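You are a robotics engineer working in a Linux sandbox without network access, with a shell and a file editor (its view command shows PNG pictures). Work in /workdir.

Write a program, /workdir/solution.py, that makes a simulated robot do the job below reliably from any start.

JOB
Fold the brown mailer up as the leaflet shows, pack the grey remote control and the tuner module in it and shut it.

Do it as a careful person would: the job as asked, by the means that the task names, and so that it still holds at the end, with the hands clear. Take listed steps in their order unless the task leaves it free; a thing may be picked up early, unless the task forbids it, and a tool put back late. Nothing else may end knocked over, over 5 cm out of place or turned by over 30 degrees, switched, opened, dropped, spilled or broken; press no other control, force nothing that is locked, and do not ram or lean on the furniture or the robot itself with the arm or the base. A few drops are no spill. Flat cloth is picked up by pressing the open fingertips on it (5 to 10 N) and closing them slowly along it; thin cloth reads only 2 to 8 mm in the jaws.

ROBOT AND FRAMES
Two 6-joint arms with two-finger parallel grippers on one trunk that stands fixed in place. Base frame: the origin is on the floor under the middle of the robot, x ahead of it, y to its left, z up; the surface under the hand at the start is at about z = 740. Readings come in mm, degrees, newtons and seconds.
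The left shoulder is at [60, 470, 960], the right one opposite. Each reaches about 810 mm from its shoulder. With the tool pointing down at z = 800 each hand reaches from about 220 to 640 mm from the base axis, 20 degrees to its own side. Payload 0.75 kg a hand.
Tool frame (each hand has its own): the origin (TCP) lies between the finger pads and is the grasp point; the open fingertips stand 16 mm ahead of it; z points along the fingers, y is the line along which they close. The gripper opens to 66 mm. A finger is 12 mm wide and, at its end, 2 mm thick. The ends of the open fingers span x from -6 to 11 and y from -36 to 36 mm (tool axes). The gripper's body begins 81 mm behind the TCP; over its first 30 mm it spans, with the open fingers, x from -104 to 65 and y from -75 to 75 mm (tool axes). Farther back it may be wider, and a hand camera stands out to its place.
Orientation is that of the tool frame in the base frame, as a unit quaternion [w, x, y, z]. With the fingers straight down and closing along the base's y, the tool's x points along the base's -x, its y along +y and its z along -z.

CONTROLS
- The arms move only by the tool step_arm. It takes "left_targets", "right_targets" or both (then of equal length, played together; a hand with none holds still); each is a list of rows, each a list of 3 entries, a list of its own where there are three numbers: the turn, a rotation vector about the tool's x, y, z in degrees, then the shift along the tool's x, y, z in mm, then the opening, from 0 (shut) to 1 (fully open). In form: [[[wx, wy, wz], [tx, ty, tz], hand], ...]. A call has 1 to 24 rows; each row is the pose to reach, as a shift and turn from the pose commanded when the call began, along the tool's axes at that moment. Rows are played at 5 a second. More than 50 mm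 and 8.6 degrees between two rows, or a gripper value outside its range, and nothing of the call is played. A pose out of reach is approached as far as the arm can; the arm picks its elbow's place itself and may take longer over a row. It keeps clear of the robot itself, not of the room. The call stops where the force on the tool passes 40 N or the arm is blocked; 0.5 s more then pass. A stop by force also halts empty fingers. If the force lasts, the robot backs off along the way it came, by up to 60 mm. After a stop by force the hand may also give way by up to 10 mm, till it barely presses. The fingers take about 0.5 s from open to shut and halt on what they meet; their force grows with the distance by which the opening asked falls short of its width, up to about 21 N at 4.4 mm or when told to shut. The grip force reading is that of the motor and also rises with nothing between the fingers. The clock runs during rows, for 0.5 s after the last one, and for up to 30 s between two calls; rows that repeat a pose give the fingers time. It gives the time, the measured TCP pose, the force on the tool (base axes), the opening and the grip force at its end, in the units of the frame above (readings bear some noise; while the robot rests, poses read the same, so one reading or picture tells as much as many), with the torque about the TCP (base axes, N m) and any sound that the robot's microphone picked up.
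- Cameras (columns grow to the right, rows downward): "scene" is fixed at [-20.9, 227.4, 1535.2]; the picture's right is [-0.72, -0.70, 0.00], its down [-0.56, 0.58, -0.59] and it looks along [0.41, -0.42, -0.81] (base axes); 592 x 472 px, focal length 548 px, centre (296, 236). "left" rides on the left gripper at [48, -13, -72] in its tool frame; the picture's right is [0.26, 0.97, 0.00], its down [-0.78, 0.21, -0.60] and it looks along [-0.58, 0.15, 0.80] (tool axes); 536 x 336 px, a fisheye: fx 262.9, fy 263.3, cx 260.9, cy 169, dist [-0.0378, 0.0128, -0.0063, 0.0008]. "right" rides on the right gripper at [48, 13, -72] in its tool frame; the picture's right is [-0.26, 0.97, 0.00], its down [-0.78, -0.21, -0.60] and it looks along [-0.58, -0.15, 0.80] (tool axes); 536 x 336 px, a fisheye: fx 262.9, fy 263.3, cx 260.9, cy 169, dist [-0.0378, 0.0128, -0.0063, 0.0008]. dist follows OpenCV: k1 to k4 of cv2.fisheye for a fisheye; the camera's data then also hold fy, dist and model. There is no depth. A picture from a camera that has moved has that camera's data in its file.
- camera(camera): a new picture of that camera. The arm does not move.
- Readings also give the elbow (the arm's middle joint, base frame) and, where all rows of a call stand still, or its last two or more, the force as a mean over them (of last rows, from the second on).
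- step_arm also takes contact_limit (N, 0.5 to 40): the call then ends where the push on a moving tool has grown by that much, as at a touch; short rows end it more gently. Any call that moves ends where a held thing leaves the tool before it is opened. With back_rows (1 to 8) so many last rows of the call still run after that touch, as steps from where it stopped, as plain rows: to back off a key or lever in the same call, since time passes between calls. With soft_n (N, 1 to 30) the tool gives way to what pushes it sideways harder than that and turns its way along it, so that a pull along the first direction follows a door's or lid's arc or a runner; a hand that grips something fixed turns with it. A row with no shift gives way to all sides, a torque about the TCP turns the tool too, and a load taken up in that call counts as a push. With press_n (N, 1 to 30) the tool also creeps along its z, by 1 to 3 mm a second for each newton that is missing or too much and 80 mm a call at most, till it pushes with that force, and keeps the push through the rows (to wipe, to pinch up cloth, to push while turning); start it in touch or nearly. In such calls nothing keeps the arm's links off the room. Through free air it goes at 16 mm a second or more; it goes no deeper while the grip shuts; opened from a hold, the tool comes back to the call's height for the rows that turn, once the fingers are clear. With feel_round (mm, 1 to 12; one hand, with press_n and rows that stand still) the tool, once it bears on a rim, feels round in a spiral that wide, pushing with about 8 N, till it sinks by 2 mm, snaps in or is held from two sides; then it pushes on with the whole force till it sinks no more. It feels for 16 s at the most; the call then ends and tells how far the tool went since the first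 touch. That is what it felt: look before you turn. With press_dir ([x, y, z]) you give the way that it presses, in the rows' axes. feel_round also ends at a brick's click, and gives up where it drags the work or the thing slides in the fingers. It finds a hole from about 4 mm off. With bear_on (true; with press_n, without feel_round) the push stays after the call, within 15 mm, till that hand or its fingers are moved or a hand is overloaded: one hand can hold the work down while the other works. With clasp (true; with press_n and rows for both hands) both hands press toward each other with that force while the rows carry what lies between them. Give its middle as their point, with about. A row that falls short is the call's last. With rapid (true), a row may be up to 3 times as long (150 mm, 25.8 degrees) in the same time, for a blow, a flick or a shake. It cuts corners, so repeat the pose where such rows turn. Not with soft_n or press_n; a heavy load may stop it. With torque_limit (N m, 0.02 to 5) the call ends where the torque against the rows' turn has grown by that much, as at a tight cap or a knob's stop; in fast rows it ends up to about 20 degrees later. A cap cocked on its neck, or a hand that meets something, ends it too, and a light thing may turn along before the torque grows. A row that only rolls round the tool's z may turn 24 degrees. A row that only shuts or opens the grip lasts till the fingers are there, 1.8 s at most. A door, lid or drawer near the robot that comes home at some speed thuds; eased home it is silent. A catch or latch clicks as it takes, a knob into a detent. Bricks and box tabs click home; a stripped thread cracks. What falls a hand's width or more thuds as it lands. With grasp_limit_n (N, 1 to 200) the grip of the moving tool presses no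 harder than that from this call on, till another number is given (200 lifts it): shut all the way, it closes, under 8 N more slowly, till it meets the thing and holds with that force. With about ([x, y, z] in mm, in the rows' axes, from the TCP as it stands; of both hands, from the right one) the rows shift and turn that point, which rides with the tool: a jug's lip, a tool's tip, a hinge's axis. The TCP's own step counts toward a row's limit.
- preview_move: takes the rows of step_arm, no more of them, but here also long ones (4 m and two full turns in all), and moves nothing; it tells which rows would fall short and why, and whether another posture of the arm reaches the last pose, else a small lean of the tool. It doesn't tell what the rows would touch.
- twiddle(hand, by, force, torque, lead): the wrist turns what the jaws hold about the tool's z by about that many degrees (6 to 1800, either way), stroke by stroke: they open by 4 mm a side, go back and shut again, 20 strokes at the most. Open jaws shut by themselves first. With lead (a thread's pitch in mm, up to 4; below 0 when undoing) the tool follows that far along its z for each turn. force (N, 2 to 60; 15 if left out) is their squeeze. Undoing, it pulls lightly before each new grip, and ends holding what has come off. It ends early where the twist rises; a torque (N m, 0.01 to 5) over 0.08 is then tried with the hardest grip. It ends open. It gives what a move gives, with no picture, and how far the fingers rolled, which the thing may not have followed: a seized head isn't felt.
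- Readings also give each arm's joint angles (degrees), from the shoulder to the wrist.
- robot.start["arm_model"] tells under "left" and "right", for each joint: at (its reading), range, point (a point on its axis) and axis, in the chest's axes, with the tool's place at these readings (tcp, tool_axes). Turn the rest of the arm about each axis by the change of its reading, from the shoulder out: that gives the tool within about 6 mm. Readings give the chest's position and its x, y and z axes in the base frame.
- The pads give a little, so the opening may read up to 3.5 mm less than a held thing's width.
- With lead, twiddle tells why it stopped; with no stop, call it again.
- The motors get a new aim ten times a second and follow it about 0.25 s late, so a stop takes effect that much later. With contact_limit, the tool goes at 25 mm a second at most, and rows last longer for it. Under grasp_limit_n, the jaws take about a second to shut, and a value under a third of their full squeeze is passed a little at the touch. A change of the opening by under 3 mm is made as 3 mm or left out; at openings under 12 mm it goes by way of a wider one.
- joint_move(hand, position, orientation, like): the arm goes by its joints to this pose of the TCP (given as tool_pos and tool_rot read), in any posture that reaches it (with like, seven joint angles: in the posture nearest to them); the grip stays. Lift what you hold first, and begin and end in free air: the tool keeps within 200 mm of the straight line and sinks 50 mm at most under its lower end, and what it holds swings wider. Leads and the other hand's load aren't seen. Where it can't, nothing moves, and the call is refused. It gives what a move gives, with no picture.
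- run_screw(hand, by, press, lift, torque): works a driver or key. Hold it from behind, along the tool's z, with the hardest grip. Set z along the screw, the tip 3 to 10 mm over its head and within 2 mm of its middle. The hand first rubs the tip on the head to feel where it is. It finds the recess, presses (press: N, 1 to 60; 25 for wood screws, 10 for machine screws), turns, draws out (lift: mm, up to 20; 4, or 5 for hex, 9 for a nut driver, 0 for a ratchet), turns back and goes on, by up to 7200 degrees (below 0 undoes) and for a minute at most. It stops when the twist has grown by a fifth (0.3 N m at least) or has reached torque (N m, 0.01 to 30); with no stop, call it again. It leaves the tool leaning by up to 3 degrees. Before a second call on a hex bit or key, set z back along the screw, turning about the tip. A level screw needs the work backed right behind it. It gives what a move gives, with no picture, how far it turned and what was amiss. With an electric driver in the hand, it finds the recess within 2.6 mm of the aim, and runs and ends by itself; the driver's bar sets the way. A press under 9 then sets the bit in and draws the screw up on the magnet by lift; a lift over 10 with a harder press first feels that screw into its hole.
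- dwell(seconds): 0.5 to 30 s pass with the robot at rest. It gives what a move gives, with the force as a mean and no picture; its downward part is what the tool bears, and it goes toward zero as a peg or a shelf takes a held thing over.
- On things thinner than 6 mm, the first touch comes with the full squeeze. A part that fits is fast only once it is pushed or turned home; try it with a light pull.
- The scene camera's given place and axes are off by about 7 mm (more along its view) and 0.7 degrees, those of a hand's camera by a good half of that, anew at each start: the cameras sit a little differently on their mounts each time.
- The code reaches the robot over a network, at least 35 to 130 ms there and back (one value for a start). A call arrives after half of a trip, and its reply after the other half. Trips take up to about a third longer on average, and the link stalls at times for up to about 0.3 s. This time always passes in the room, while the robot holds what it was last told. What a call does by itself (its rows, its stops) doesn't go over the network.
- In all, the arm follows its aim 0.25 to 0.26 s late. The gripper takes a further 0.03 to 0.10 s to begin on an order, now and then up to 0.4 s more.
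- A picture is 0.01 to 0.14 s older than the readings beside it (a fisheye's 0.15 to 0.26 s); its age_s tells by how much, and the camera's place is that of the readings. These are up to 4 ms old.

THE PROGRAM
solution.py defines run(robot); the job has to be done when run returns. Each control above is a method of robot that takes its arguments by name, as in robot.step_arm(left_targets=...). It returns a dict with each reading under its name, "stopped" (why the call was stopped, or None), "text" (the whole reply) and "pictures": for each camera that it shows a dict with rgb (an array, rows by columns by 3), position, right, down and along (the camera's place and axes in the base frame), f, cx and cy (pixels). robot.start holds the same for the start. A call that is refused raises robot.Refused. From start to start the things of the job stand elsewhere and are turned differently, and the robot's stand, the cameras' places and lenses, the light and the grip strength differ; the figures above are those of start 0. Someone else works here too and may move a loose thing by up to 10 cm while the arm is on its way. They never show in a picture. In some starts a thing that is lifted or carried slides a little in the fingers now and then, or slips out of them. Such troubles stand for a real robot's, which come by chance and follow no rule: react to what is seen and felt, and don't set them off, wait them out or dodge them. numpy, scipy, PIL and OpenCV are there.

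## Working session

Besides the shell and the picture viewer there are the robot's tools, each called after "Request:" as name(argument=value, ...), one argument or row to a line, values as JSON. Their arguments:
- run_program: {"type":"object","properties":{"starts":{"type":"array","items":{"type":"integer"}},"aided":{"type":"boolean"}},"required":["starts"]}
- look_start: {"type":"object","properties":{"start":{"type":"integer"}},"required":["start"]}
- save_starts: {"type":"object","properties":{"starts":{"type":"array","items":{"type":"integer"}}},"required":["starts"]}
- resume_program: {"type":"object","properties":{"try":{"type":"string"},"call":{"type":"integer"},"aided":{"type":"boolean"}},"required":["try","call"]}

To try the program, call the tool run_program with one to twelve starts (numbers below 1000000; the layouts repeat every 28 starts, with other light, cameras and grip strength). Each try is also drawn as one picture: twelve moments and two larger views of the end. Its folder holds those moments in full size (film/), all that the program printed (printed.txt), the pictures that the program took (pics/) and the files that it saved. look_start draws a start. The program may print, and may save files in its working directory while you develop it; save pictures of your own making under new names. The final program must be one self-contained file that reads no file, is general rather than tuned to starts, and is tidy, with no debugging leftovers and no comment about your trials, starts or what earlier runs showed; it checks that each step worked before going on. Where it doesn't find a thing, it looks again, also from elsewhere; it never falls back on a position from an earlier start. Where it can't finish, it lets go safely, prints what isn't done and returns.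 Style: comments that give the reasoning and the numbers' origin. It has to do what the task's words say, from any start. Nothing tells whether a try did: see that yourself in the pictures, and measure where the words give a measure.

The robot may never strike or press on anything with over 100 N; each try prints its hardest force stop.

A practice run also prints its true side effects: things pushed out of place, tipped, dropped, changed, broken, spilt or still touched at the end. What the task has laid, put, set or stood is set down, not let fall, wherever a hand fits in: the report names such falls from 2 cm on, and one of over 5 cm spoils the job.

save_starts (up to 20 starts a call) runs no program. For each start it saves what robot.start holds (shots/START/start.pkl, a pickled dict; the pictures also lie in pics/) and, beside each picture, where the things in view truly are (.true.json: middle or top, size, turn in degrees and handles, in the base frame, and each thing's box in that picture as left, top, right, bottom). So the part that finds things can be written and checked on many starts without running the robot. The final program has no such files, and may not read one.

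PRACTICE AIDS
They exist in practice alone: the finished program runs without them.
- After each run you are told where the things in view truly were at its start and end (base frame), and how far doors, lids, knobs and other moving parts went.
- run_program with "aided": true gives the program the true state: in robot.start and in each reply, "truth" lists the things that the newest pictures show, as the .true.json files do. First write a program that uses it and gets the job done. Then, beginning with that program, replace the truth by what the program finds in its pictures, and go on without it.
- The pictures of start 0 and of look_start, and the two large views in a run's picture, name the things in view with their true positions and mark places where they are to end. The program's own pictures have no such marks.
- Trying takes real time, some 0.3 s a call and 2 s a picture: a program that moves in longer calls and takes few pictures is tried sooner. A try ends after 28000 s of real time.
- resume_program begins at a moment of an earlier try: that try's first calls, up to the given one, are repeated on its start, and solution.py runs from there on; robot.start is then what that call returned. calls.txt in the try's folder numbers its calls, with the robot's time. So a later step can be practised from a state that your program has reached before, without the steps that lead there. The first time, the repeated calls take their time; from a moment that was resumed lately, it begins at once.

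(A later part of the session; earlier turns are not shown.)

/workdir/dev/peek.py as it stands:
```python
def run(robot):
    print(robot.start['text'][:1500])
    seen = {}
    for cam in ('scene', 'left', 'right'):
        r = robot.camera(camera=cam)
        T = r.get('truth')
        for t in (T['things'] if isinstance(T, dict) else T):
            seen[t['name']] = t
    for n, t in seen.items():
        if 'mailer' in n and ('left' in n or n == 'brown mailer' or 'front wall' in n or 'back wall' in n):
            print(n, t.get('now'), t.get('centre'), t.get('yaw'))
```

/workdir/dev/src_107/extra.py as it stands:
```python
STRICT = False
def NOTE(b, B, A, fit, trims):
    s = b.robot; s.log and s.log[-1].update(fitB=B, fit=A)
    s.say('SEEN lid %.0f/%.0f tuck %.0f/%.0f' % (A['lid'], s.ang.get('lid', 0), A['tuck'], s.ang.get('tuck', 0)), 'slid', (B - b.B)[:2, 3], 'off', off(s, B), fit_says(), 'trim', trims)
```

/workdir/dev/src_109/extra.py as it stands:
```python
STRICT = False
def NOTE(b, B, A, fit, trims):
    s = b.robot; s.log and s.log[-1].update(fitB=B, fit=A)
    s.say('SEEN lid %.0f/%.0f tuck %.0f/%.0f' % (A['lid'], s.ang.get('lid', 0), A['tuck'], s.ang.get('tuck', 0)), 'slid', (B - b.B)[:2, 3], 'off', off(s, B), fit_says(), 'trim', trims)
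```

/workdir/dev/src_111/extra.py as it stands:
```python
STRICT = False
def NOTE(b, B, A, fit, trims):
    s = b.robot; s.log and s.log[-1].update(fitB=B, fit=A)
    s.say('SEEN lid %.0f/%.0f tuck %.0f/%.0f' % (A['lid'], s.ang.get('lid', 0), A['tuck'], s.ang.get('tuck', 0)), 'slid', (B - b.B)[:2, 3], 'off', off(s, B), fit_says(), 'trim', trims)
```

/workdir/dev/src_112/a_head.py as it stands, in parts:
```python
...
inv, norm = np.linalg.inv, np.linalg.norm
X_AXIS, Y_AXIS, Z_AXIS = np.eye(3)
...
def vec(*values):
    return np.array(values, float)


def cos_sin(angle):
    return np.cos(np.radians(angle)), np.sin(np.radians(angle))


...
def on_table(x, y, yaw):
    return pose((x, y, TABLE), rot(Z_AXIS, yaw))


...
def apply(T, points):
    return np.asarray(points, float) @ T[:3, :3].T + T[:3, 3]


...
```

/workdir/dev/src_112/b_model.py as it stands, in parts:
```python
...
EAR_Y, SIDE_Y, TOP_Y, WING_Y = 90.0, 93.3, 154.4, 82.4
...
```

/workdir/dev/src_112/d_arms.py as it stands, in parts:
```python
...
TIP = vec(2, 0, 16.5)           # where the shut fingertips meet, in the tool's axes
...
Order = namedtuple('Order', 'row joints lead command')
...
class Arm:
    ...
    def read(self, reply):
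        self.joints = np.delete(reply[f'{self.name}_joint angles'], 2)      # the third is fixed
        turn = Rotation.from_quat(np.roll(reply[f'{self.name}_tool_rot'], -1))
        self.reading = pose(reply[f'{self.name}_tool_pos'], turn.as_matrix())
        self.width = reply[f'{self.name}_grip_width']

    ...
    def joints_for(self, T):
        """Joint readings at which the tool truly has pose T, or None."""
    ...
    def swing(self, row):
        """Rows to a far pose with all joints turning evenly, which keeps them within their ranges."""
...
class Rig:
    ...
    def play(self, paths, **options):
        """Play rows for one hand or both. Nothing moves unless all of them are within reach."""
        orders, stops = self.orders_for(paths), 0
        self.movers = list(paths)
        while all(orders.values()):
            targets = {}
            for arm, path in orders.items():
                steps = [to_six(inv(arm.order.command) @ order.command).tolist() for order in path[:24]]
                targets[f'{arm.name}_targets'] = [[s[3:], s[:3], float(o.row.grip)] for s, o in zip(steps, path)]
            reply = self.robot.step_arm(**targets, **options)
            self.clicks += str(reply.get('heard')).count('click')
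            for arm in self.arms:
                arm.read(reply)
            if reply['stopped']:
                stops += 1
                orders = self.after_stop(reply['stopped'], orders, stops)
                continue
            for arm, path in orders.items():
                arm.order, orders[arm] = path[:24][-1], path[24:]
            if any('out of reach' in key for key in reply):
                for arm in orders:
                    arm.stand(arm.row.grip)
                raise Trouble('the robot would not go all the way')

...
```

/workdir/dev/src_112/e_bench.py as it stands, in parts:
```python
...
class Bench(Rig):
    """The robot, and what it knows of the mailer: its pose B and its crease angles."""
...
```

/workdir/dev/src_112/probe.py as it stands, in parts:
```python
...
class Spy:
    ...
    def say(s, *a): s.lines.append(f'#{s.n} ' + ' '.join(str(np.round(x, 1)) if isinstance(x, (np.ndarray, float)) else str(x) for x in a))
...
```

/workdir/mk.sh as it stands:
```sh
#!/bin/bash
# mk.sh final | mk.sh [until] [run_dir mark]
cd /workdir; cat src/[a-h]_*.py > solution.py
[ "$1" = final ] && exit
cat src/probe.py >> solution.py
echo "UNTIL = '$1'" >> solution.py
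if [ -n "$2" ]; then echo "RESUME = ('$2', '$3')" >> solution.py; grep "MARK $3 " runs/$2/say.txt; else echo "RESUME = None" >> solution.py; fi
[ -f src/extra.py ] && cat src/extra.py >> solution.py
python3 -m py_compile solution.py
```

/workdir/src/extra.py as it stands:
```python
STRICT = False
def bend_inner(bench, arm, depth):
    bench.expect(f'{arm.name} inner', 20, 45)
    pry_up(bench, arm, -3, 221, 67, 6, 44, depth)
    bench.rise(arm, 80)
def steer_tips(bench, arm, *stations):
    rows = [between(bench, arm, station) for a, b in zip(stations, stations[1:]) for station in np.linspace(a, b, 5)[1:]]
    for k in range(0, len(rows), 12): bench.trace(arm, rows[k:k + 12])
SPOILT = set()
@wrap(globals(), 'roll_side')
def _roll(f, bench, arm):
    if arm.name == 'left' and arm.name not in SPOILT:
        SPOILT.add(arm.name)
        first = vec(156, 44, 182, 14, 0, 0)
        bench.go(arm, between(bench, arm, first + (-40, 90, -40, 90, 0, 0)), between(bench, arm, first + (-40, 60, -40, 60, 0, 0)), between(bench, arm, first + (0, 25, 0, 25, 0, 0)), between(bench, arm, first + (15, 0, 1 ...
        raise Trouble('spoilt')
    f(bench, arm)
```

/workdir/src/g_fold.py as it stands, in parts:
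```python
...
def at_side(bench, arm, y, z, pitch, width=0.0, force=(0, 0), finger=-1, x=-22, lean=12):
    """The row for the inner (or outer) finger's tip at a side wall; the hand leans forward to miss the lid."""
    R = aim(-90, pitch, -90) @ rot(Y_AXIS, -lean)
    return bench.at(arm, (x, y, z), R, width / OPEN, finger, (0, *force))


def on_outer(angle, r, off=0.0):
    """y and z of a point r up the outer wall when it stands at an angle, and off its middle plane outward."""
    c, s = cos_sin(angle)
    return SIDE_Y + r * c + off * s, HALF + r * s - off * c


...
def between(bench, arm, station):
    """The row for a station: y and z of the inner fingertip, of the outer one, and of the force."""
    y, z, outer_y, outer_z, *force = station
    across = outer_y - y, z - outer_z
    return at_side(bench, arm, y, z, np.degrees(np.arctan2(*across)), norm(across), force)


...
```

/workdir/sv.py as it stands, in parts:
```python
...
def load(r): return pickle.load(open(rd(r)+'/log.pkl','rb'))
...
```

Request:
run_program(
  starts=[102,43,105],
  aided=true,
)

```text
start 102: the program ran to its end; ended at 785 s after 364 calls; force stops 0; side effects: none; picture: runs/119_start102/film.png
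truly, at the start (base frame, mm): brown mailer middle [395.0, -142.0, 741.0], turned -91.0 degrees; grey remote control middle [502.0, -474.0, 749.0], turned -30.0 degrees; brown mailer inside top [399.0, -142.0, 743.0], turned -91.0 degrees; tuner module middle [518.0, 158.0, 748.0], turned 179.0 degrees; brown mailer right inner wall middle [393.0, -333.0, 741.0], turned to 0.0 degrees (shut 90.0, open 0.0); brown mailer right wall top middle [393.0, -300.0, 741.0], turned to 0.0 degrees (shut 90.0, open 0.0); brown mailer right outer wall middle [394.0, -266.0, 741.0], turned to -0.0 degrees (shut 90.0, open 0.0); brown mailer right front ear middle [308.0, -256.0, 741.0], turned to -0.0 degrees (shut 90.0, open 0.0); brown mailer left front ear middle [311.0, -26.0, 741.0], turned to -0.0 degrees (shut 90.0, open 0.0); brown mailer right back ear middle [479.0, -258.0, 741.0], turned to 0.0 degrees (shut 90.0, open 0.0); brown mailer left wall top middle [398.0, 16.0, 741.0], turned to 0.0 degrees (shut 90.0, open 0.0); brown mailer left outer wall middle [397.0, -18.0, 741.0], turned to -0.0 degrees (shut 90.0, open 0.0); brown mailer left inner wall middle [398.0, 49.0, 741.0], turned to 0.0 degrees (shut 90.0, open 0.0); brown mailer front wall middle [309.0, -141.0, 741.0], turned to 0.0 degrees (shut 90.0, open 0.0); brown mailer right lid wing middle [567.0, -249.0, 741.0], turned to 0.0 degrees (shut 90.0, open 0.0); brown mailer left back ear middle [483.0, -28.0, 741.0], turned to 0.0 degrees (shut 90.0, open 0.0)
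truly, at the end (base frame, mm): brown mailer middle [371.0, -15.0, 741.0], turned -89.0 degrees; grey remote control middle [502.0, -474.0, 749.0], turned -30.0 degrees; brown mailer inside top [375.0, -15.0, 743.0], turned -89.0 degrees; tuner module middle [547.0, 191.0, 748.0], turned 180.0 degrees; lens brush middle [375.0, 327.0, 789.0], turned -90.0 degrees; air blower middle [450.0, 327.0, 796.0], turned -90.0 degrees; brown mailer right lid wing middle [433.0, -118.0, 858.0], turned to 0.1 degrees (shut 90.0, open 0.0); swab tube middle [525.0, 327.0, 785.0], turned -90.0 degrees; brown mailer left lid wing middle [428.0, 91.0, 858.0], turned to 0.0 degrees (shut 90.0, open 0.0); brown mailer right wall top middle [373.0, -105.0, 802.0], turned to 91.4 degrees (shut 90.0, open 0.0); brown mailer right outer wall middle [374.0, -108.0, 772.0], turned to 89.5 degrees (shut 90.0, open 0.0); brown mailer left wall top middle [369.0, 76.0, 802.0], turned to 93.6 degrees (shut 90.0, open 0.0); brown mailer right inner wall middle [373.0, -101.0, 772.0], turned to 87.9 degrees (shut 90.0, open 0.0); brown mailer tuck flap middle [433.0, -13.0, 939.0], turned to 0.6 degrees (shut 90.0, open 0.0); brown mailer left outer wall middle [369.0, 79.0, 772.0], turned to 89.6 degrees (shut 90.0, open 0.0); brown mailer left inner wall middle [370.0, 72.0, 772.0], turned to 85.7 degrees (shut 90.0, open 0.0)
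truly, parts that move: brown mailer right inner wall turns from 90 (shut) to 0 (open) degrees: 0 at the start, 0 to 107.5 on the way, 87.9 at the end; brown mailer right wall top turns from 90 (shut) to 0 (open) degrees: 0 at the start, 0 to 99.3 on the way, 91.4 at the end; brown mailer right outer wall turns from 90 (shut) to 0 (open) degrees: -0 at the start, -0 to 90.4 on the way, 89.5 at the end; brown mailer right front ear turns from 90 (shut) to 0 (open) degrees: -0 at the start, -0 to 160.7 on the way, 89.5 at the end; brown mailer left front ear turns from 90 (shut) to 0 (open) degrees: -0 at the start, -0 to 158.9 on the way, 89.5 at the end; brown mailer right back ear turns from 90 (shut) to 0 (open) degrees: 0 at the start, 0 to 158.3 on the way, 89.5 at the end; brown mailer left wall top turns from 90 (shut) to 0 (open) degrees: 0 at the start, 0 to 98.8 on the way, 93.6 at the end; brown mailer left outer wall turns from 90 (shut) to 0 (open) degrees: -0 at the start, -0.1 to 90.4 on the way, 89.6 at the end
ok

start 43: the program ran to its end; ended at 749 s after 336 calls; force stops 0; side effects: none; picture: runs/119_start43/film.png
truly, at the start (base frame, mm): brown mailer middle [327.0, -54.0, 741.0], turned -61.0 degrees; grey remote control middle [447.0, -406.0, 749.0], turned -172.0 degrees; brown mailer inside top [330.0, -52.0, 743.0], turned -61.0 degrees; tuner module middle [463.0, 268.0, 748.0], turned -93.0 degrees; brown mailer right inner wall middle [419.0, -222.0, 741.0], turned to 0.0 degrees (shut 90.0, open 0.0); brown mailer right wall top middle [403.0, -193.0, 741.0], turned to 0.0 degrees (shut 90.0, open 0.0); brown mailer right front ear middle [307.0, -196.0, 741.0], turned to -0.0 degrees (shut 90.0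, open 0.0); brown mailer right outer wall middle [386.0, -163.0, 741.0], turned to -0.0 degrees (shut 90.0, open 0.0); brown mailer right back ear middle [457.0, -114.0, 741.0], turned to 0.0 degrees (shut 90.0, open 0.0); brown mailer left outer wall middle [267.0, 55.0, 741.0], turned to -0.0 degrees (shut 90.0, open 0.0); brown mailer left wall top middle [251.0, 84.0, 741.0], turned to 0.0 degrees (shut 90.0, open 0.0); brown mailer left inner wall middle [235.0, 113.0, 741.0], turned to 0.0 degrees (shut 90.0, open 0.0); brown mailer left back ear middle [347.0, 88.0, 741.0], turned to 0.0 degrees (shut 90.0, open 0.0); brown mailer front wall middle [251.0, -96.0, 741.0], turned to 0.0 degrees (shut 90.0, open 0.0); brown mailer left front ear middle [196.0, 5.0, 741.0], turned to -0.0 degrees (shut 90.0, open 0.0); brown mailer back wall middle [403.0, -12.0, 741.0], turned to -0.0 degrees (shut 90.0, open 0.0)
truly, at the end (base frame, mm): brown mailer middle [371.0, -10.0, 741.0], turned -88.0 degrees; grey remote control middle [447.0, -406.0, 749.0], turned -172.0 degrees; brown mailer inside top [375.0, -10.0, 743.0], turned -88.0 degrees; tuner module middle [463.0, 268.0, 748.0], turned -93.0 degrees; lens brush middle [325.0, 377.0, 789.0], turned -90.0 degrees; air blower middle [400.0, 377.0, 796.0], turned -90.0 degrees; swab tube middle [475.0, 377.0, 785.0], turned -90.0 degrees; brown mailer right lid wing middle [433.0, -113.0, 858.0], turned to 0.0 degrees (shut 90.0, open 0.0); brown mailer left lid wing middle [426.0, 96.0, 858.0], turned to 0.1 degrees (shut 90.0, open 0.0); brown mailer right wall top middle [374.0, -100.0, 803.0], turned to 89.8 degrees (shut 90.0, open 0.0); screen cleaner middle [550.0, 377.0, 792.0], turned -90.0 degrees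; brown mailer left wall top middle [368.0, 80.0, 802.0], turned to 92.4 degrees (shut 90.0, open 0.0); brown mailer right outer wall middle [374.0, -103.0, 772.0], turned to 89.5 degrees (shut 90.0, open 0.0); brown mailer right inner wall middle [373.0, -96.0, 773.0], turned to 89.5 degrees (shut 90.0, open 0.0); brown mailer left outer wall middle [368.0, 84.0, 772.0], turned to 89.5 degrees (shut 90.0, open 0.0); brown mailer left inner wall middle [368.0, 76.0, 772.0], turned to 86.9 degrees (shut 90.0, open 0.0)
truly, parts that move: brown mailer right inner wall turns from 90 (shut) to 0 (open) degrees: 0 at the start, 0 to 107.8 on the way, 89.5 at the end; brown mailer right wall top turns from 90 (shut) to 0 (open) degrees: 0 at the start, 0 to 98.1 on the way, 89.8 at the end; brown mailer right front ear turns from 90 (shut) to 0 (open) degrees: -0 at the start, -0 to 160.4 on the way, 89.5 at the end; brown mailer right outer wall turns from 90 (shut) to 0 (open) degrees: -0 at the start, -0.1 to 90.4 on the way, 89.5 at the end; brown mailer right back ear turns from 90 (shut) to 0 (open) degrees: 0 at the start, 0 to 159.1 on the way, 89.5 at the end; brown mailer left outer wall turns from 90 (shut) to 0 (open) degrees: -0 at the start, -0 to 90.1 on the way, 89.5 at the end; brown mailer left wall top turns from 90 (shut) to 0 (open) degrees: 0 at the start, 0 to 98.2 on the way, 92.4 at the end; brown mailer left inner wall turns from 90 (shut) to 0 (open) degrees: 0 at the start, 0 to 109.6 on the way, 86.9 at the end
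ok

start 105: the program ran to its end; ended at 803 s after 370 calls; force stops 0; side effects: none; picture: runs/119_start105/film.png
truly, at the start (base frame, mm): brown mailer middle [350.0, 24.0, 741.0], turned -71.0 degrees; grey remote control middle [460.0, -251.0, 749.0], turned -175.0 degrees; brown mailer inside top [353.0, 25.0, 743.0], turned -71.0 degrees; tuner module middle [499.0, 290.0, 748.0], turned -105.0 degrees; brown mailer right front ear middle [306.0, -113.0, 741.0], turned to -0.0 degrees (shut 90.0, open 0.0); brown mailer left front ear middle [231.0, 105.0, 741.0], turned to -0.0 degrees (shut 90.0, open 0.0); brown mailer left outer wall middle [309.0, 141.0, 741.0], turned to -0.0 degrees (shut 90.0, open 0.0); brown mailer left wall top middle [298.0, 173.0, 741.0], turned to 0.0 degrees (shut 90.0, open 0.0); brown mailer left inner wall middle [288.0, 204.0, 741.0], turned to 0.0 degrees (shut 90.0, open 0.0); brown mailer front wall middle [268.0, -4.0, 741.0], turned to 0.0 degrees (shut 90.0, open 0.0); brown mailer right outer wall middle [390.0, -94.0, 741.0], turned to -0.0 degrees (shut 90.0, open 0.0); brown mailer right wall top middle [401.0, -126.0, 741.0], turned to 0.0 degrees (shut 90.0, open 0.0); brown mailer left back ear middle [393.0, 160.0, 741.0], turned to 0.0 degrees (shut 90.0, open 0.0); brown mailer right inner wall middle [412.0, -157.0, 741.0], turned to 0.0 degrees (shut 90.0, open 0.0); brown mailer back wall middle [432.0, 52.0, 741.0], turned to -0.0 degrees (shut 90.0, open 0.0); brown mailer right back ear middle [468.0, -57.0, 741.0], turned to 0.0 degrees (shut 90.0, open 0.0)
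truly, at the end (base frame, mm): brown mailer middle [374.0, -5.0, 741.0], turned -88.0 degrees; grey remote control middle [503.0, -296.0, 749.0], turned -175.0 degrees; brown mailer inside top [378.0, -5.0, 743.0], turned -88.0 degrees; tuner module middle [499.0, 290.0, 748.0], turned -105.0 degrees; air blower middle [400.0, 477.0, 796.0], turned -90.0 degrees; brown mailer right lid wing middle [437.0, -107.0, 858.0], turned to 0.7 degrees (shut 90.0, open 0.0); brown mailer left lid wing middle [429.0, 102.0, 858.0], turned to 0.1 degrees (shut 90.0, open 0.0); swab tube middle [475.0, 477.0, 785.0], turned -90.0 degrees; brown mailer right wall top middle [378.0, -95.0, 803.0], turned to 87.2 degrees (shut 90.0, open 0.0); brown mailer left wall top middle [371.0, 85.0, 803.0], turned to 88.9 degrees (shut 90.0, open 0.0); brown mailer right outer wall middle [378.0, -99.0, 772.0], turned to 89.5 degrees (shut 90.0, open 0.0); brown mailer right inner wall middle [378.0, -92.0, 773.0], turned to 92.1 degrees (shut 90.0, open 0.0); brown mailer right back ear middle [410.0, -94.0, 771.0], turned to 89.5 degrees (shut 90.0, open 0.0); brown mailer left outer wall middle [371.0, 88.0, 772.0], turned to 89.5 degrees (shut 90.0, open 0.0); brown mailer left inner wall middle [371.0, 81.0, 773.0], turned to 90.4 degrees (shut 90.0, open 0.0); brown mailer tuck flap middle [435.0, -3.0, 939.0], turned to 0.3 degrees (shut 90.0, open 0.0)
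truly, parts that move: brown mailer right front ear turns from 90 (shut) to 0 (open) degrees: -0 at the start, -0 to 158.1 on the way, 89.5 at the end; brown mailer left front ear turns from 90 (shut) to 0 (open) degrees: -0 at the start, -0.1 to 158.3 on the way, 89.5 at the end; brown mailer left outer wall turns from 90 (shut) to 0 (open) degrees: -0 at the start, -0.1 to 90.2 on the way, 89.5 at the end; brown mailer left wall top turns from 90 (shut) to 0 (open) degrees: 0 at the start, 0 to 98.8 on the way, 88.9 at the end; brown mailer left inner wall turns from 90 (shut) to 0 (open) degrees: 0 at the start, 0 to 109.4 on the way, 90.4 at the end; brown mailer front wall turns from 90 (shut) to 0 (open) degrees: 0 at the start, 0 to 92 on the way, 88.9 at the end; brown mailer right outer wall turns from 90 (shut) to 0 (open) degrees: -0 at the start, -0.1 to 90.4 on the way, 89.5 at the end; brown mailer right wall top turns from 90 (shut) to 0 (open) degrees: 0 at the start, 0 to 97.4 on the way, 87.2 at the end
ok
```

```bash
cd /workdir && cat > side.sh <<'E'
#!/bin/bash
for d in runs/$1_*; do echo "== $d"; grep -E 'pry_up|bend_inner|brace|crease_top|_roll|back_out|roll_side|steer_tips|seat_tabs:[56]|TROUB|STOP|SURVEY lock|HEARD' $d/say.txt | grep -E '[lr](top|inn|out)=|TROUB|STOP|HEARD' | sed -E 's/ \[[^]]*\] e \[[^]]*\] F \[[^]]*\] w [0-9.]* o [0-9]*//; s/[lr][fb]ear=[0-9/-]* ?//g; s/ B \[[^]]*\] off \[[^]]*\]//' | cut -c1-110 | tr '\n' ';' | sed 's/ \. / /g'; echo; done
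E
chmod +x side.sh; ./side.sh 119
```

```text
== runs/119_start102
#142 pry_up:30 l lout=2;#145 pry_up:33 l lout=0 ltop=6 linn=58;#146 brace:6 l ltop=0 linn=26;#202 pry_up:30 r rout=3;#205 pry_up:33 r rout=13 rtop=25 rinn=41;#206 brace:6 r rout=0 rtop=8 rinn=17;#283 crease_top:18 r rout=5 rtop=12 rinn=23;#284 crease_top:19 r lout=4 rout=28 rtop=10 rinn=18 B[393 -13   3];#285 crease_top:21 r rout=31 rinn=15;#286 crease_top:24 r lout=1 rout=7 rtop=91 rinn=10;#288 crease_top:26 r rout=47 rtop=51 rinn=5;#289 crease_top:28 r rout=38 rtop=47 rinn=13;#293 steer_tips:2 r rout=72 rtop=50 rinn=15;#294 steer_tips:2 r rout=90 rtop=78 rinn=23;#295 steer_tips:2 r rtop=99 rinn=48;#296 steer_tips:2 r rtop=73 rinn=108;#297 HEARD click, click;#297 seat_tabs:5 r rtop=80 rinn=100;#302 SURVEY lock_side:19 r True n282 s0.88 e0.30 rout=89/90 rtop=72/81 rinn=0/98;#328 crease_top:18 l lout=8 ltop=3 linn=32;#329 crease_top:19 l lout=32 ltop=1 linn=19;#330 crease_top:21 l lout=34 ltop=11 linn=11;#331 crease_top:24 l lout=9 ltop=90;#333 crease_top:26 l front=88 lout=48 ltop=50 linn=5 B[375 -62  -3];#334 crease_top:28 l lout=39 ltop=46 linn=16;#336 _roll:5 l lout=9 ltop=32;#337 back_out:3 l lout=12;#338 back_out:12 l ltop=35;#341 SURVEY lock_side:19 l True n302 s0.84 e0.25 lout=22/12 ltop=50/35 linn=0/16;#342 roll_side:12 l lout=24;#343 roll_side:13 l ltop=43 linn=21;#344 steer_tips:2 l lout=63 ltop=54 linn=25;#345 steer_tips:2 l lout=90 ltop=69 linn=30;#346 steer_tips:2 l ltop=99 linn=48;#347 steer_tips:2 l ltop=71 linn=109;#348 HEARD click, click;#348 seat_tabs:5 l ltop=80 linn=100;#353 SURVEY lock_side:19 l True n243 s0.80 e0.17 lout=89/90 ltop=72/81 linn=0/98;
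== runs/119_start105
#141 pry_up:30 l lout=2;#144 pry_up:33 l lout=0 ltop=6 linn=57;#145 brace:6 l ltop=0 linn=26;#157 pry_up:33 l rout=2 B[366  -9  -1];#201 pry_up:30 r rout=2;#204 pry_up:33 r rout=0 rtop=7 rinn=53;#205 brace:6 r rtop=0 rinn=23;#289 crease_top:18 r rout=5 rtop=4 rinn=31;#290 crease_top:19 r lout=4 rout=27 rinn=24 B[392 -13   5];#292 crease_top:24 r lout=1 rout=6 rtop=92 rinn=10;#294 crease_top:26 r rout=45 rtop=52 rinn=5;#295 crease_top:28 r rout=37 rtop=48 rinn=16;#299 steer_tips:2 r rout=68 rtop=52 rinn=20;#300 steer_tips:2 r rout=90 rtop=75 rinn=29;#301 steer_tips:2 r rtop=97 rinn=52;#302 steer_tips:2 r rtop=70 rinn=110;#303 seat_tabs:5 r rtop=79 rinn=101;#304 HEARD click, click;#308 SURVEY lock_side:19 r True n271 s0.88 e0.35 rout=89/90 rtop=72/80 rinn=0/99;#334 crease_top:18 l lout=8 ltop=4 linn=32;#335 crease_top:19 l front=88 lout=36 ltop=0 linn=19;#336 crease_top:21 l ltop=11 linn=9;#337 crease_top:24 l lout=9 ltop=94 linn=6;#339 crease_top:26 l lout=48 ltop=50;#340 crease_top:28 l lout=38 linn=16;#342 _roll:5 l lout=7 ltop=34 B[377  -8   0];#343 back_out:3 l lout=11;#344 back_out:12 l lout=22 ltop=37;#347 SURVEY lock_side:19 l True n281 s0.81 e0.24 lout=22/22 ltop=51/37 linn=0/16;#349 roll_side:13 l ltop=44 linn=19;#350 steer_tips:2 l lout=59 ltop=57 linn=24;#351 steer_tips:2 l lout=89 ltop=70 linn=28;#352 steer_tips:2 l ltop=99 linn=49;#353 steer_tips:2 l ltop=69 linn=109;#355 HEARD click, click;#355 seat_tabs:6 l ltop=81 linn=99;#359 SURVEY lock_side:19 l True n224 s0.78 e0.25 lout=89/90 ltop=72/81 linn=0/98;
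== runs/119_start43
#121 pry_up:30 l lout=3;#124 pry_up:33 l lout=11 ltop=19 linn=45;#125 brace:6 l lout=0 ltop=6 linn=19;#167 pry_up:30 r rout=3;#170 pry_up:33 r rout=10 rtop=20 rinn=43;#171 brace:6 r rout=0 rtop=6 rinn=18;#255 crease_top:18 r rout=6 rtop=10 rinn=24;#256 crease_top:19 r back=87 rout=27 rinn=18 B[387 -14   4];#258 crease_top:24 r lout=1 rout=5 rtop=91 rinn=12;#260 crease_top:26 r rout=46 rtop=51 rinn=6;#261 crease_top:28 r rout=38 rtop=47 rinn=14;#265 steer_tips:2 r rout=70 rtop=51 rinn=17;#266 steer_tips:2 r rout=90 rtop=78 rinn=25;#267 steer_tips:2 r rtop=98 rinn=50;#268 steer_tips:2 r rtop=70 rinn=108;#269 seat_tabs:5 r front=88 rtop=75 rinn=105;#270 HEARD click, click;#270 seat_tabs:6 r rtop=81 rinn=99;#274 SURVEY lock_side:19 r True n301 s0.91 e0.23 ltop=0/5 linn=26/19 rout=89/90 rtop=72/81 rinn=0/98;#300 crease_top:18 l lout=10 ltop=10 linn=24;#301 crease_top:19 l lout=36 ltop=5 linn=14;#302 crease_top:21 l ltop=11 linn=10;#303 crease_top:24 l lout=6 ltop=92;#305 crease_top:26 l lout=50 ltop=47 linn=6;#306 crease_top:28 l lout=39 linn=14;#308 _roll:5 l lout=3 ltop=41 linn=17 rinn=90;#309 back_out:3 l lout=8 ltop=38;#310 back_out:12 l ltop=35 linn=14;#313 SURVEY lock_side:19 l True n296 s0.82 e0.32 lout=14/8 ltop=48/35 linn=0/14;#314 roll_side:12 l lout=15;#315 roll_side:13 l lout=20 ltop=50 linn=20;#316 steer_tips:2 l lout=61 ltop=60;#317 steer_tips:2 l lout=90 ltop=73 linn=24;#318 steer_tips:2 l ltop=98 linn=50;#319 steer_tips:2 l ltop=70 linn=110;#320 seat_tabs:5 l ltop=80 linn=100 B[374 -13  -1];#321 HEARD click, click;#325 SURVEY lock_side:19 l True n256 s0.79 e0.21 lout=90/90 ltop=72/82 linn=0/98;
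```

```bash
cd /workdir && echo 'STRICT = False' > src/extra.py && grep -n -B3 -A3 joint_move runs/112_start104/calls.txt | cut -d- -f2- | cut -d: -f2- | tr '\n' ';' | sed 's/ s / /g; s/step_arm/s/g'; echo; ls runs/112_start104/pics | grep png | tr '\n' ' ' | sed 's/.png//g'; for s in 101 105 106 115; do echo; echo $s; grep joint_move runs/112_start$s/calls.txt | tr '\n' ';'; done
```

```text
1 3.0 s;2 3.8 joint_move;3 4.6 joint_move;4 5.3 s;5 5.4 camera;6 6.0 camera;-;342 718.9 s;343 720.4 s;344 722.7 s;345 723.5 joint_move;346 724.6 s;347 726.6 s;348 728.6 s;349 731.4 s;350 732.2 joint_move;351 732.2 camera;352 735.8 s;353 737.3 s;
000_left 000_right 000_scene 006_scene 007_left 008_right 010_scene 011_left 012_right 014_left 017_left 019_left 022_left 026_right 028_right 031_right 033_right 037_left 041_left 042_right 044_left 045_right 048_left 049_right 051_right 054_right 065_left 067_left 078_left 079_right 082_left 083_right 085_left 086_right 097_right 106_right 110_left 112_left 115_left 117_left 119_left 122_left 124_left 126_left 130_right 132_right 135_right 137_right 139_right 142_right 144_right 146_right 150_left 157_left 200_left 210_right 251_right 261_right 269_right 279_right 288_right 297_right 308_left 318_right 327_right 349_right 362_right 374_left 399_left 410_left 424_left 427_left 429_left 440_left 448_left 451_right 454_right 456_right 469_right 472_left 479_right 501_left 504_right 512_left 525_right 529_left 540_left 542_left 544_left 546_left 548_left 550_left 552_left 554_left 564_right 570_right 
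101
2 4.0 s joint_move;3 4.8 s joint_move;
105
2 3.2 s joint_move;3 4.1 s joint_move;
106
2 2.8 s joint_move;3 3.6 s joint_move;
115
2 3.1 s joint_move;3 3.9 s joint_move;
```

View /workdir/runs/112_start104/film.png

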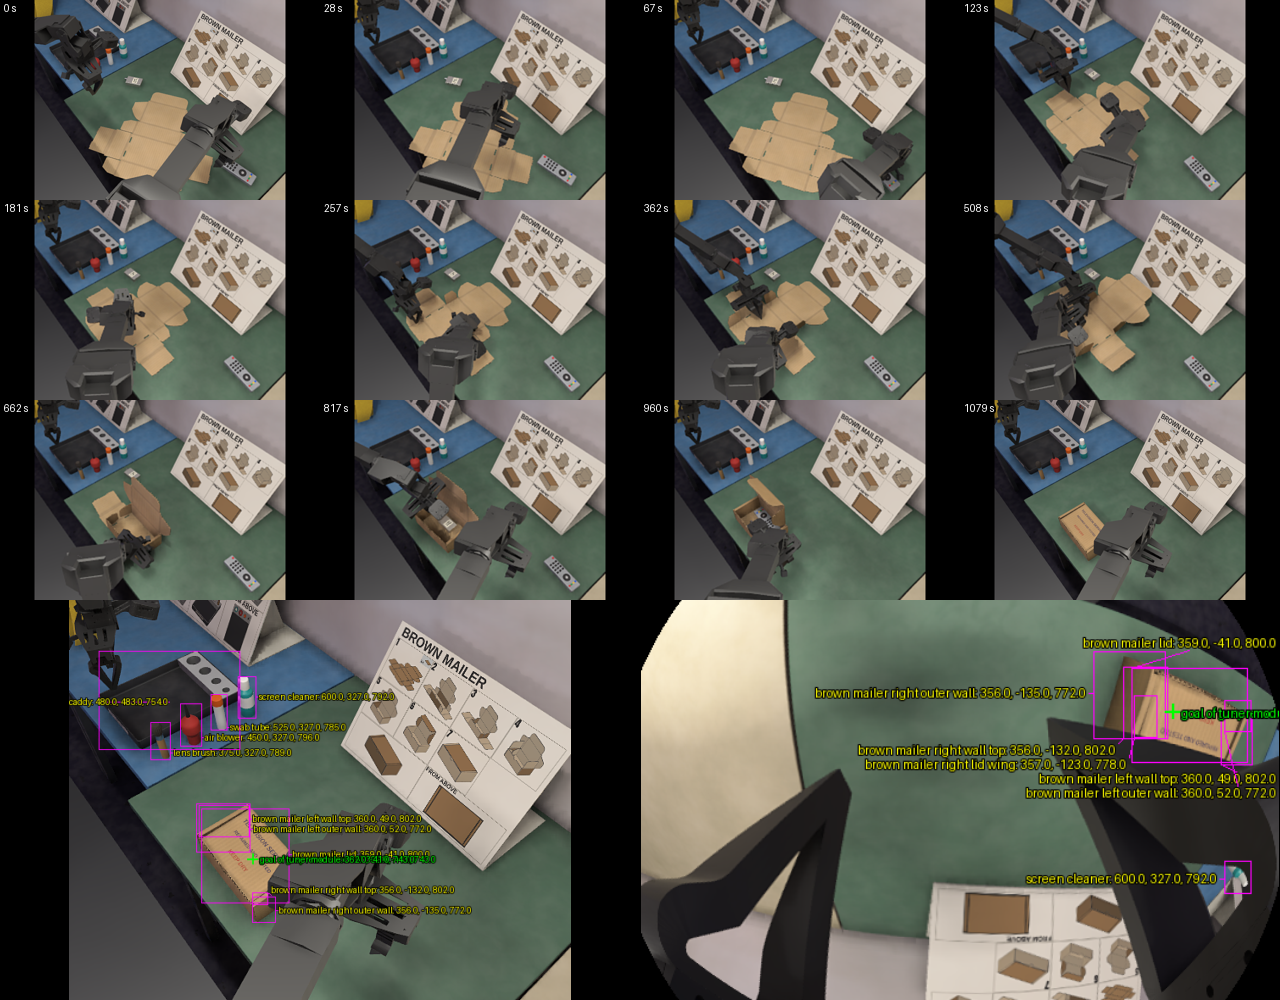

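```bash
cd /workdir && sed -n 322,362p runs/112_start104/calls.txt | tr '\n' ';' | sed 's/ s / /g; s/step_arm/s/g'; cp dev/peek.py solution.py
```

```text
322 663.6 s;323 665.0 s;324 666.4 s;325 668.0 s;326 670.5 s;327 670.6 camera;328 674.1 s;329 675.8 s;330 680.4 s;331 684.3 s;332 685.5 s;333 690.3 s;334 695.7 s;335 697.3 s;336 698.7 s;337 700.5 s;338 704.5 s;339 706.1 s;340 711.5 s;341 717.4 s;342 718.9 s;343 720.4 s;344 722.7 s;345 723.5 joint_move;346 724.6 s;347 726.6 s;348 728.6 s;349 731.4 s;350 732.2 joint_move;351 732.2 camera;352 735.8 s;353 737.3 s;354 742.8 s;355 748.6 s;356 750.3 s;357 752.7 s;358 754.1 s;359 755.2 s;360 758.2 s;361 758.3 camera;362 761.4 s;
```

Request:
resume_program(
  try="112_start104",
  call=344,
  aided=true,
)

```text
start 104: the program ran to its end; ended at 723 s after 3 calls; force stops 1, the hardest at 46 N; side effects: mailer is still touched; mailer left front ear is still touched; mailer right side is still touched; mailer right inner is still touched; mailer left side is still touched; mailer right roll is still touched; picture: runs/120_start104/film.png
truly, at the start (base frame, mm): brown mailer middle [378.0, -158.0, 741.0], turned -57.0 degrees; grey remote control middle [566.0, -400.0, 749.0], turned 11.0 degrees; brown mailer inside top [381.0, -156.0, 743.0], turned -57.0 degrees; tuner module middle [533.0, 161.0, 748.0], turned 36.0 degrees; brown mailer right inner wall middle [482.0, -318.0, 741.0], turned to 0.0 degrees (shut 90.0, open 0.0); brown mailer right wall top middle [464.0, -290.0, 741.0], turned to 0.0 degrees (shut 90.0, open 0.0); brown mailer right front ear middle [369.0, -301.0, 741.0], turned to -0.0 degrees (shut 90.0, open 0.0); brown mailer right outer wall middle [445.0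, -262.0, 741.0], turned to -0.0 degrees (shut 90.0, open 0.0); brown mailer right back ear middle [512.0, -208.0, 741.0], turned to 0.0 degrees (shut 90.0, open 0.0); brown mailer front wall middle [305.0, -205.0, 741.0], turned to 0.0 degrees (shut 90.0, open 0.0); brown mailer left inner wall middle [274.0, 2.0, 741.0], turned to 0.0 degrees (shut 90.0, open 0.0); brown mailer left wall top middle [292.0, -26.0, 741.0], turned to 0.0 degrees (shut 90.0, open 0.0); brown mailer left outer wall middle [310.0, -54.0, 741.0], turned to -0.0 degrees (shut 90.0, open 0.0); brown mailer left back ear middle [387.0, -15.0, 741.0], turned to 0.0 degrees (shut 90.0, open 0.0); brown mailer left front ear middle [243.0, -109.0, 741.0], turned to -0.0 degrees (shut 90.0, open 0.0); brown mailer back wall middle [451.0, -111.0, 741.0], turned to -0.0 degrees (shut 90.0, open 0.0)
truly, at the end (base frame, mm): brown mailer middle [396.0, -68.0, 741.0], turned -99.0 degrees; grey remote control middle [569.0, -419.0, 749.0], turned -4.0 degrees; brown mailer inside top [400.0, -68.0, 743.0], turned -99.0 degrees; tuner module middle [554.0, 202.0, 748.0], turned 6.0 degrees; brown mailer right outer wall middle [381.0, -160.0, 772.0], turned to 90.2 degrees (shut 90.0, open 0.0); brown mailer right inner wall middle [382.0, -153.0, 772.0], turned to 88.3 degrees (shut 90.0, open 0.0); brown mailer left front ear middle [377.0, 26.0, 772.0], turned to 89.9 degrees (shut 90.0, open 0.0); brown mailer right back ear middle [415.0, -162.0, 772.0], turned to 89.7 degrees (shut 90.0, open 0.0); brown mailer left wall top middle [411.0, 23.0, 806.0], turned to 20.8 degrees (shut 90.0, open 0.0); brown mailer right wall top middle [382.0, -156.0, 802.0], turned to 92.1 degrees (shut 90.0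, open 0.0); brown mailer left outer wall middle [411.0, 24.0, 772.0], turned to 90.4 degrees (shut 90.0, open 0.0); brown mailer left inner wall middle [410.0, 18.0, 839.0], turned to -13.9 degrees (shut 90.0, open 0.0); brown mailer left back ear middle [443.0, 16.0, 772.0], turned to 90.0 degrees (shut 90.0, open 0.0); brown mailer front wall middle [338.0, -58.0, 772.0], turned to 86.4 degrees (shut 90.0, open 0.0); brown mailer back wall middle [454.0, -77.0, 772.0], turned to 86.9 degrees (shut 90.0, open 0.0); brown mailer right lid wing middle [441.0, -181.0, 858.0], turned to 0.1 degrees (shut 90.0, open 0.0)
truly, parts that move: brown mailer right inner wall turns from 90 (shut) to 0 (open) degrees: 0 at the start, 0 to 110.1 on the way, 88.3 at the end; brown mailer right wall top turns from 90 (shut) to 0 (open) degrees: 0 at the start, 0 to 93.4 on the way, 92.1 at the end; brown mailer right front ear turns from 90 (shut) to 0 (open) degrees: -0 at the start, -0 to 161 on the way, 89.7 at the end; brown mailer right outer wall turns from 90 (shut) to 0 (open) degrees: -0 at the start, -0.1 to 90.4 on the way, 90.2 at the end; brown mailer right back ear turns from 90 (shut) to 0 (open) degrees: 0 at the start, 0 to 157.9 on the way, 89.7 at the end; brown mailer front wall turns from 90 (shut) to 0 (open) degrees: 0 at the start, 0 to 92 on the way, 86.4 at the end; brown mailer left inner wall turns from 90 (shut) to 0 (open) degrees: 0 at the start, -16 to 60 on the way, -13.9 at the end; brown mailer left wall top turns from 90 (shut) to 0 (open) degrees: 0 at the start, 0 to 91.4 on the way, 20.8 at the end
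t: 722.7
left_tool_pos: [368.9, 33.5, 792.3]
left_tool_rot: [0.095, 0.01, 0.995, -0.014]
left_ft_force: [1.0, -1.3, 3.4]
left_torque: [0.0, 0.07, -0.01]
left_grip_width: 6.2
left_grasp_force: 13.6
left_joint angles: [57.8, 43.2, 0.0, 76.6, -10.2, 53.3, 62.2]
left_elbow: [193.0, 259.1, 1138.1]
right_tool_pos: [385.7, -151.7, 757.6]
right_tool_rot: [-0.019, 0.942, -0.052, 0.33]
right_ft_force: [-2.4, -3.7, 4.1]
right_torque: [0.33, 0.41, 0.31]
right_grip_width: 9.2
right_grasp_force: 21.5
right_joint angles: [57.7, 35.2, 0.0, 113.7, -77.5, 32.7, -47.4]
right_elbow: [178.0, -283.0, 1171.0]
left joints allow a turn about the tool's z of: [230.0, -110.0]
chest position: [-0.1, -0.0, 960.0]
chest axes: [[1.0, 0.0, 0.0003], [0.0, 1.0, 0.0], [-0.0003, 0.0, 1.0]]
stops so far: 1, the hardest at 46 N
stopped in row 9 (left hand): the force on the tool passed its limit at 46 N (the readings are from after the stop); the commanded pose is now the measured one
brown mailer None [396.0, -68.0, 741.0] -99.0
brown mailer left front ear 89.9 [377.0, 26.0, 772.0] None
brown mailer left wall top 20.8 [411.0, 23.0, 806.0] None
brown mailer left outer wall 90.4 [411.0, 24.0, 772.0] None
brown mailer left inner wall -13.9 [410.0, 18.0, 839.0] None
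brown mailer left back ear 90.0 [443.0, 16.0, 772.0] None
brown mailer front wall 86.4 [338.0, -58.0, 772.0] None
brown mailer back wall 86.9 [454.0, -77.0, 772.0] None
```

```bash
cd /workdir && ./mk.sh final && cat > dev/swing.py <<'E'
import pickle,sys
exec(''.join(open(f).read() for f in sorted(__import__('glob').glob('/workdir/src/[a-h]_*.py'))))
np.set_printoptions(precision=0,suppress=True,linewidth=200)
st=pickle.load(open('runs/118_start102/states.pkl','rb'))['fold_right']
class R: start=st['last']
b=Bench(R)
for a,(e,row,rest) in zip(b.arms,st['arms']): a.errors=e
first=vec(156,44,182,14,0,0)
for arm,B in ((b.left,(374,-62,-2)),(b.left,(374,-10,-2)),(b.left,(385,-75,0)),(b.right,(392,-15,4)),(b.right,(399,-18,7))):
  b.B=on_table(*B)
  for name,goal in (('old',between(b,arm,first+(0,70,0,70,0,0))),('new',between(b,arm,first+(30,80,30,80,0,0)))):
    y,z=on_outer(50,TOP_Y-SIDE_Y)+90*vec(*cos_sin(100))
    r0=at_side(b,arm,y,z,100,30,finger=0,x=-34,lean=9)
    q=arm.joints_for(r0.pose); arm.order=Order(r0,q,np.zeros(6),r0.pose)
    rows=arm.swing(goal)
    tips=np.array([[arm.mirror@apply(inv(b.B)@r.pose,TIP+s*arm.sign*20*Y_AXIS) for s in (-1,1)] for r in rows])
    print(arm.name,B,name,'q',q,arm.joints_for(goal.pose)); print('  ',' '.join(f'{t[0][0]:.0f},{t[0][1]:.0f},{t[0][2]:.0f}|{t[1][1]:.0f},{t[1][2]:.0f}' for t in tips[::2]))
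E
python3 dev/swing.py
```

```text
left (374, -62, -2) old q [ 62.  37.  68. -14.  80.  57.] [ 39.  20. 125. 103.  30. -57.]
   -46,96,126|136,131 -70,93,115|133,115 -91,88,110|126,104 -107,81,113|118,100 -112,75,120|108,100 -103,74,130|103,103 -80,84,135|110,105 -49,111,130|136,99 -22,156,114|182,84
left (374, -62, -2) new q [ 62.  37.  68. -14.  80.  57.] [ 34.  16. 128.  99.  32. -56.]
   -45,98,126|138,131 -66,99,116|139,117 -85,98,112|137,107 -99,96,115|133,103 -103,95,123|128,103 -94,98,133|128,107 -73,112,139|139,109 -45,141,136|167,106 -22,186,124|212,94
left (374, -10, -2) old q [ 59.  28.  83. -15.  73.  56.] [ 31.  16. 131. 100.  35. -61.]
   -46,98,125|138,130 -71,98,113|138,113 -91,95,108|134,102 -104,90,110|127,96 -105,86,116|119,95 -91,88,124|118,97 -65,103,126|129,97 -35,134,121|160,90
left (374, -10, -2) new q [ 59.  28.  83. -15.  73.  56.] [ 25.  13. 134.  94.  37. -59.]
   -45,101,125|141,131 -66,106,114|146,115 -84,108,110|147,104 -95,108,112|145,99 -95,109,119|143,99 -82,115,127|146,101 -59,133,131|160,102 -33,165,128|191,98
left (385, -75, 0) old q [ 62.  41.  61. -14.  83.  58.] [ 41.  21. 123. 106.  27. -57.]
   -46,95,126|135,131 -69,91,116|130,117 -91,85,112|123,106 -108,78,114|114,102 -117,70,122|104,102 -112,67,132|96,107 -93,72,140|98,110 -63,93,138|117,106 -33,131,125|156,93
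left (385, -75, 0) new q [ 62.  41.  61. -14.  83.  58.] [ 37.  17. 127. 102.  30. -56.]
   -45,97,126|137,132 -67,96,117|136,117 -88,94,114|132,108 -103,90,118|127,105 -108,87,128|121,107 -99,90,139|119,112 -76,105,145|131,114 -46,137,140|162,109 -22,186,124|212,94
right (392, -15, 4) old q [ 54.  26.  87. -17.  71.  56.] [ 24.  18. 128.  89.  41. -53.]
   -45,99,124|139,129 -67,101,111|140,111 -85,99,105|138,98 -94,96,105|133,91 -90,95,111|128,89 -74,102,117|132,90 -49,121,119|148,89 -22,156,114|182,84
right (392, -15, 4) new q [ 54.  26.  87. -17.  71.  56.] [ 18.  15. 130.  83.  44. -51.]
   -44,102,125|142,130 -63,109,112|149,112 -78,113,107|152,100 -86,115,108|152,94 -82,119,114|153,93 -67,130,121|161,95 -45,152,125|179,96 -22,186,124|212,94
right (399, -18, 7) old q [ 53.  27.  86. -17.  71.  51.] [ 21.  21. 123.  82.  44. -49.]
   -45,100,123|139,128 -65,102,109|141,108 -81,101,103|139,95 -86,99,103|135,88 -80,101,108|134,86 -61,113,114|142,87 -35,138,116|165,86
right (399, -18, 7) new q [ 53.  27.  86. -17.  71.  51.] [ 16.  18. 125.  77.  47. -48.]
   -44,103,124|142,129 -62,111,111|151,110 -75,116,105|155,97 -80,120,107|156,91 -73,127,112|160,91 -56,142,119|172,93 -33,168,124|195,94
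```

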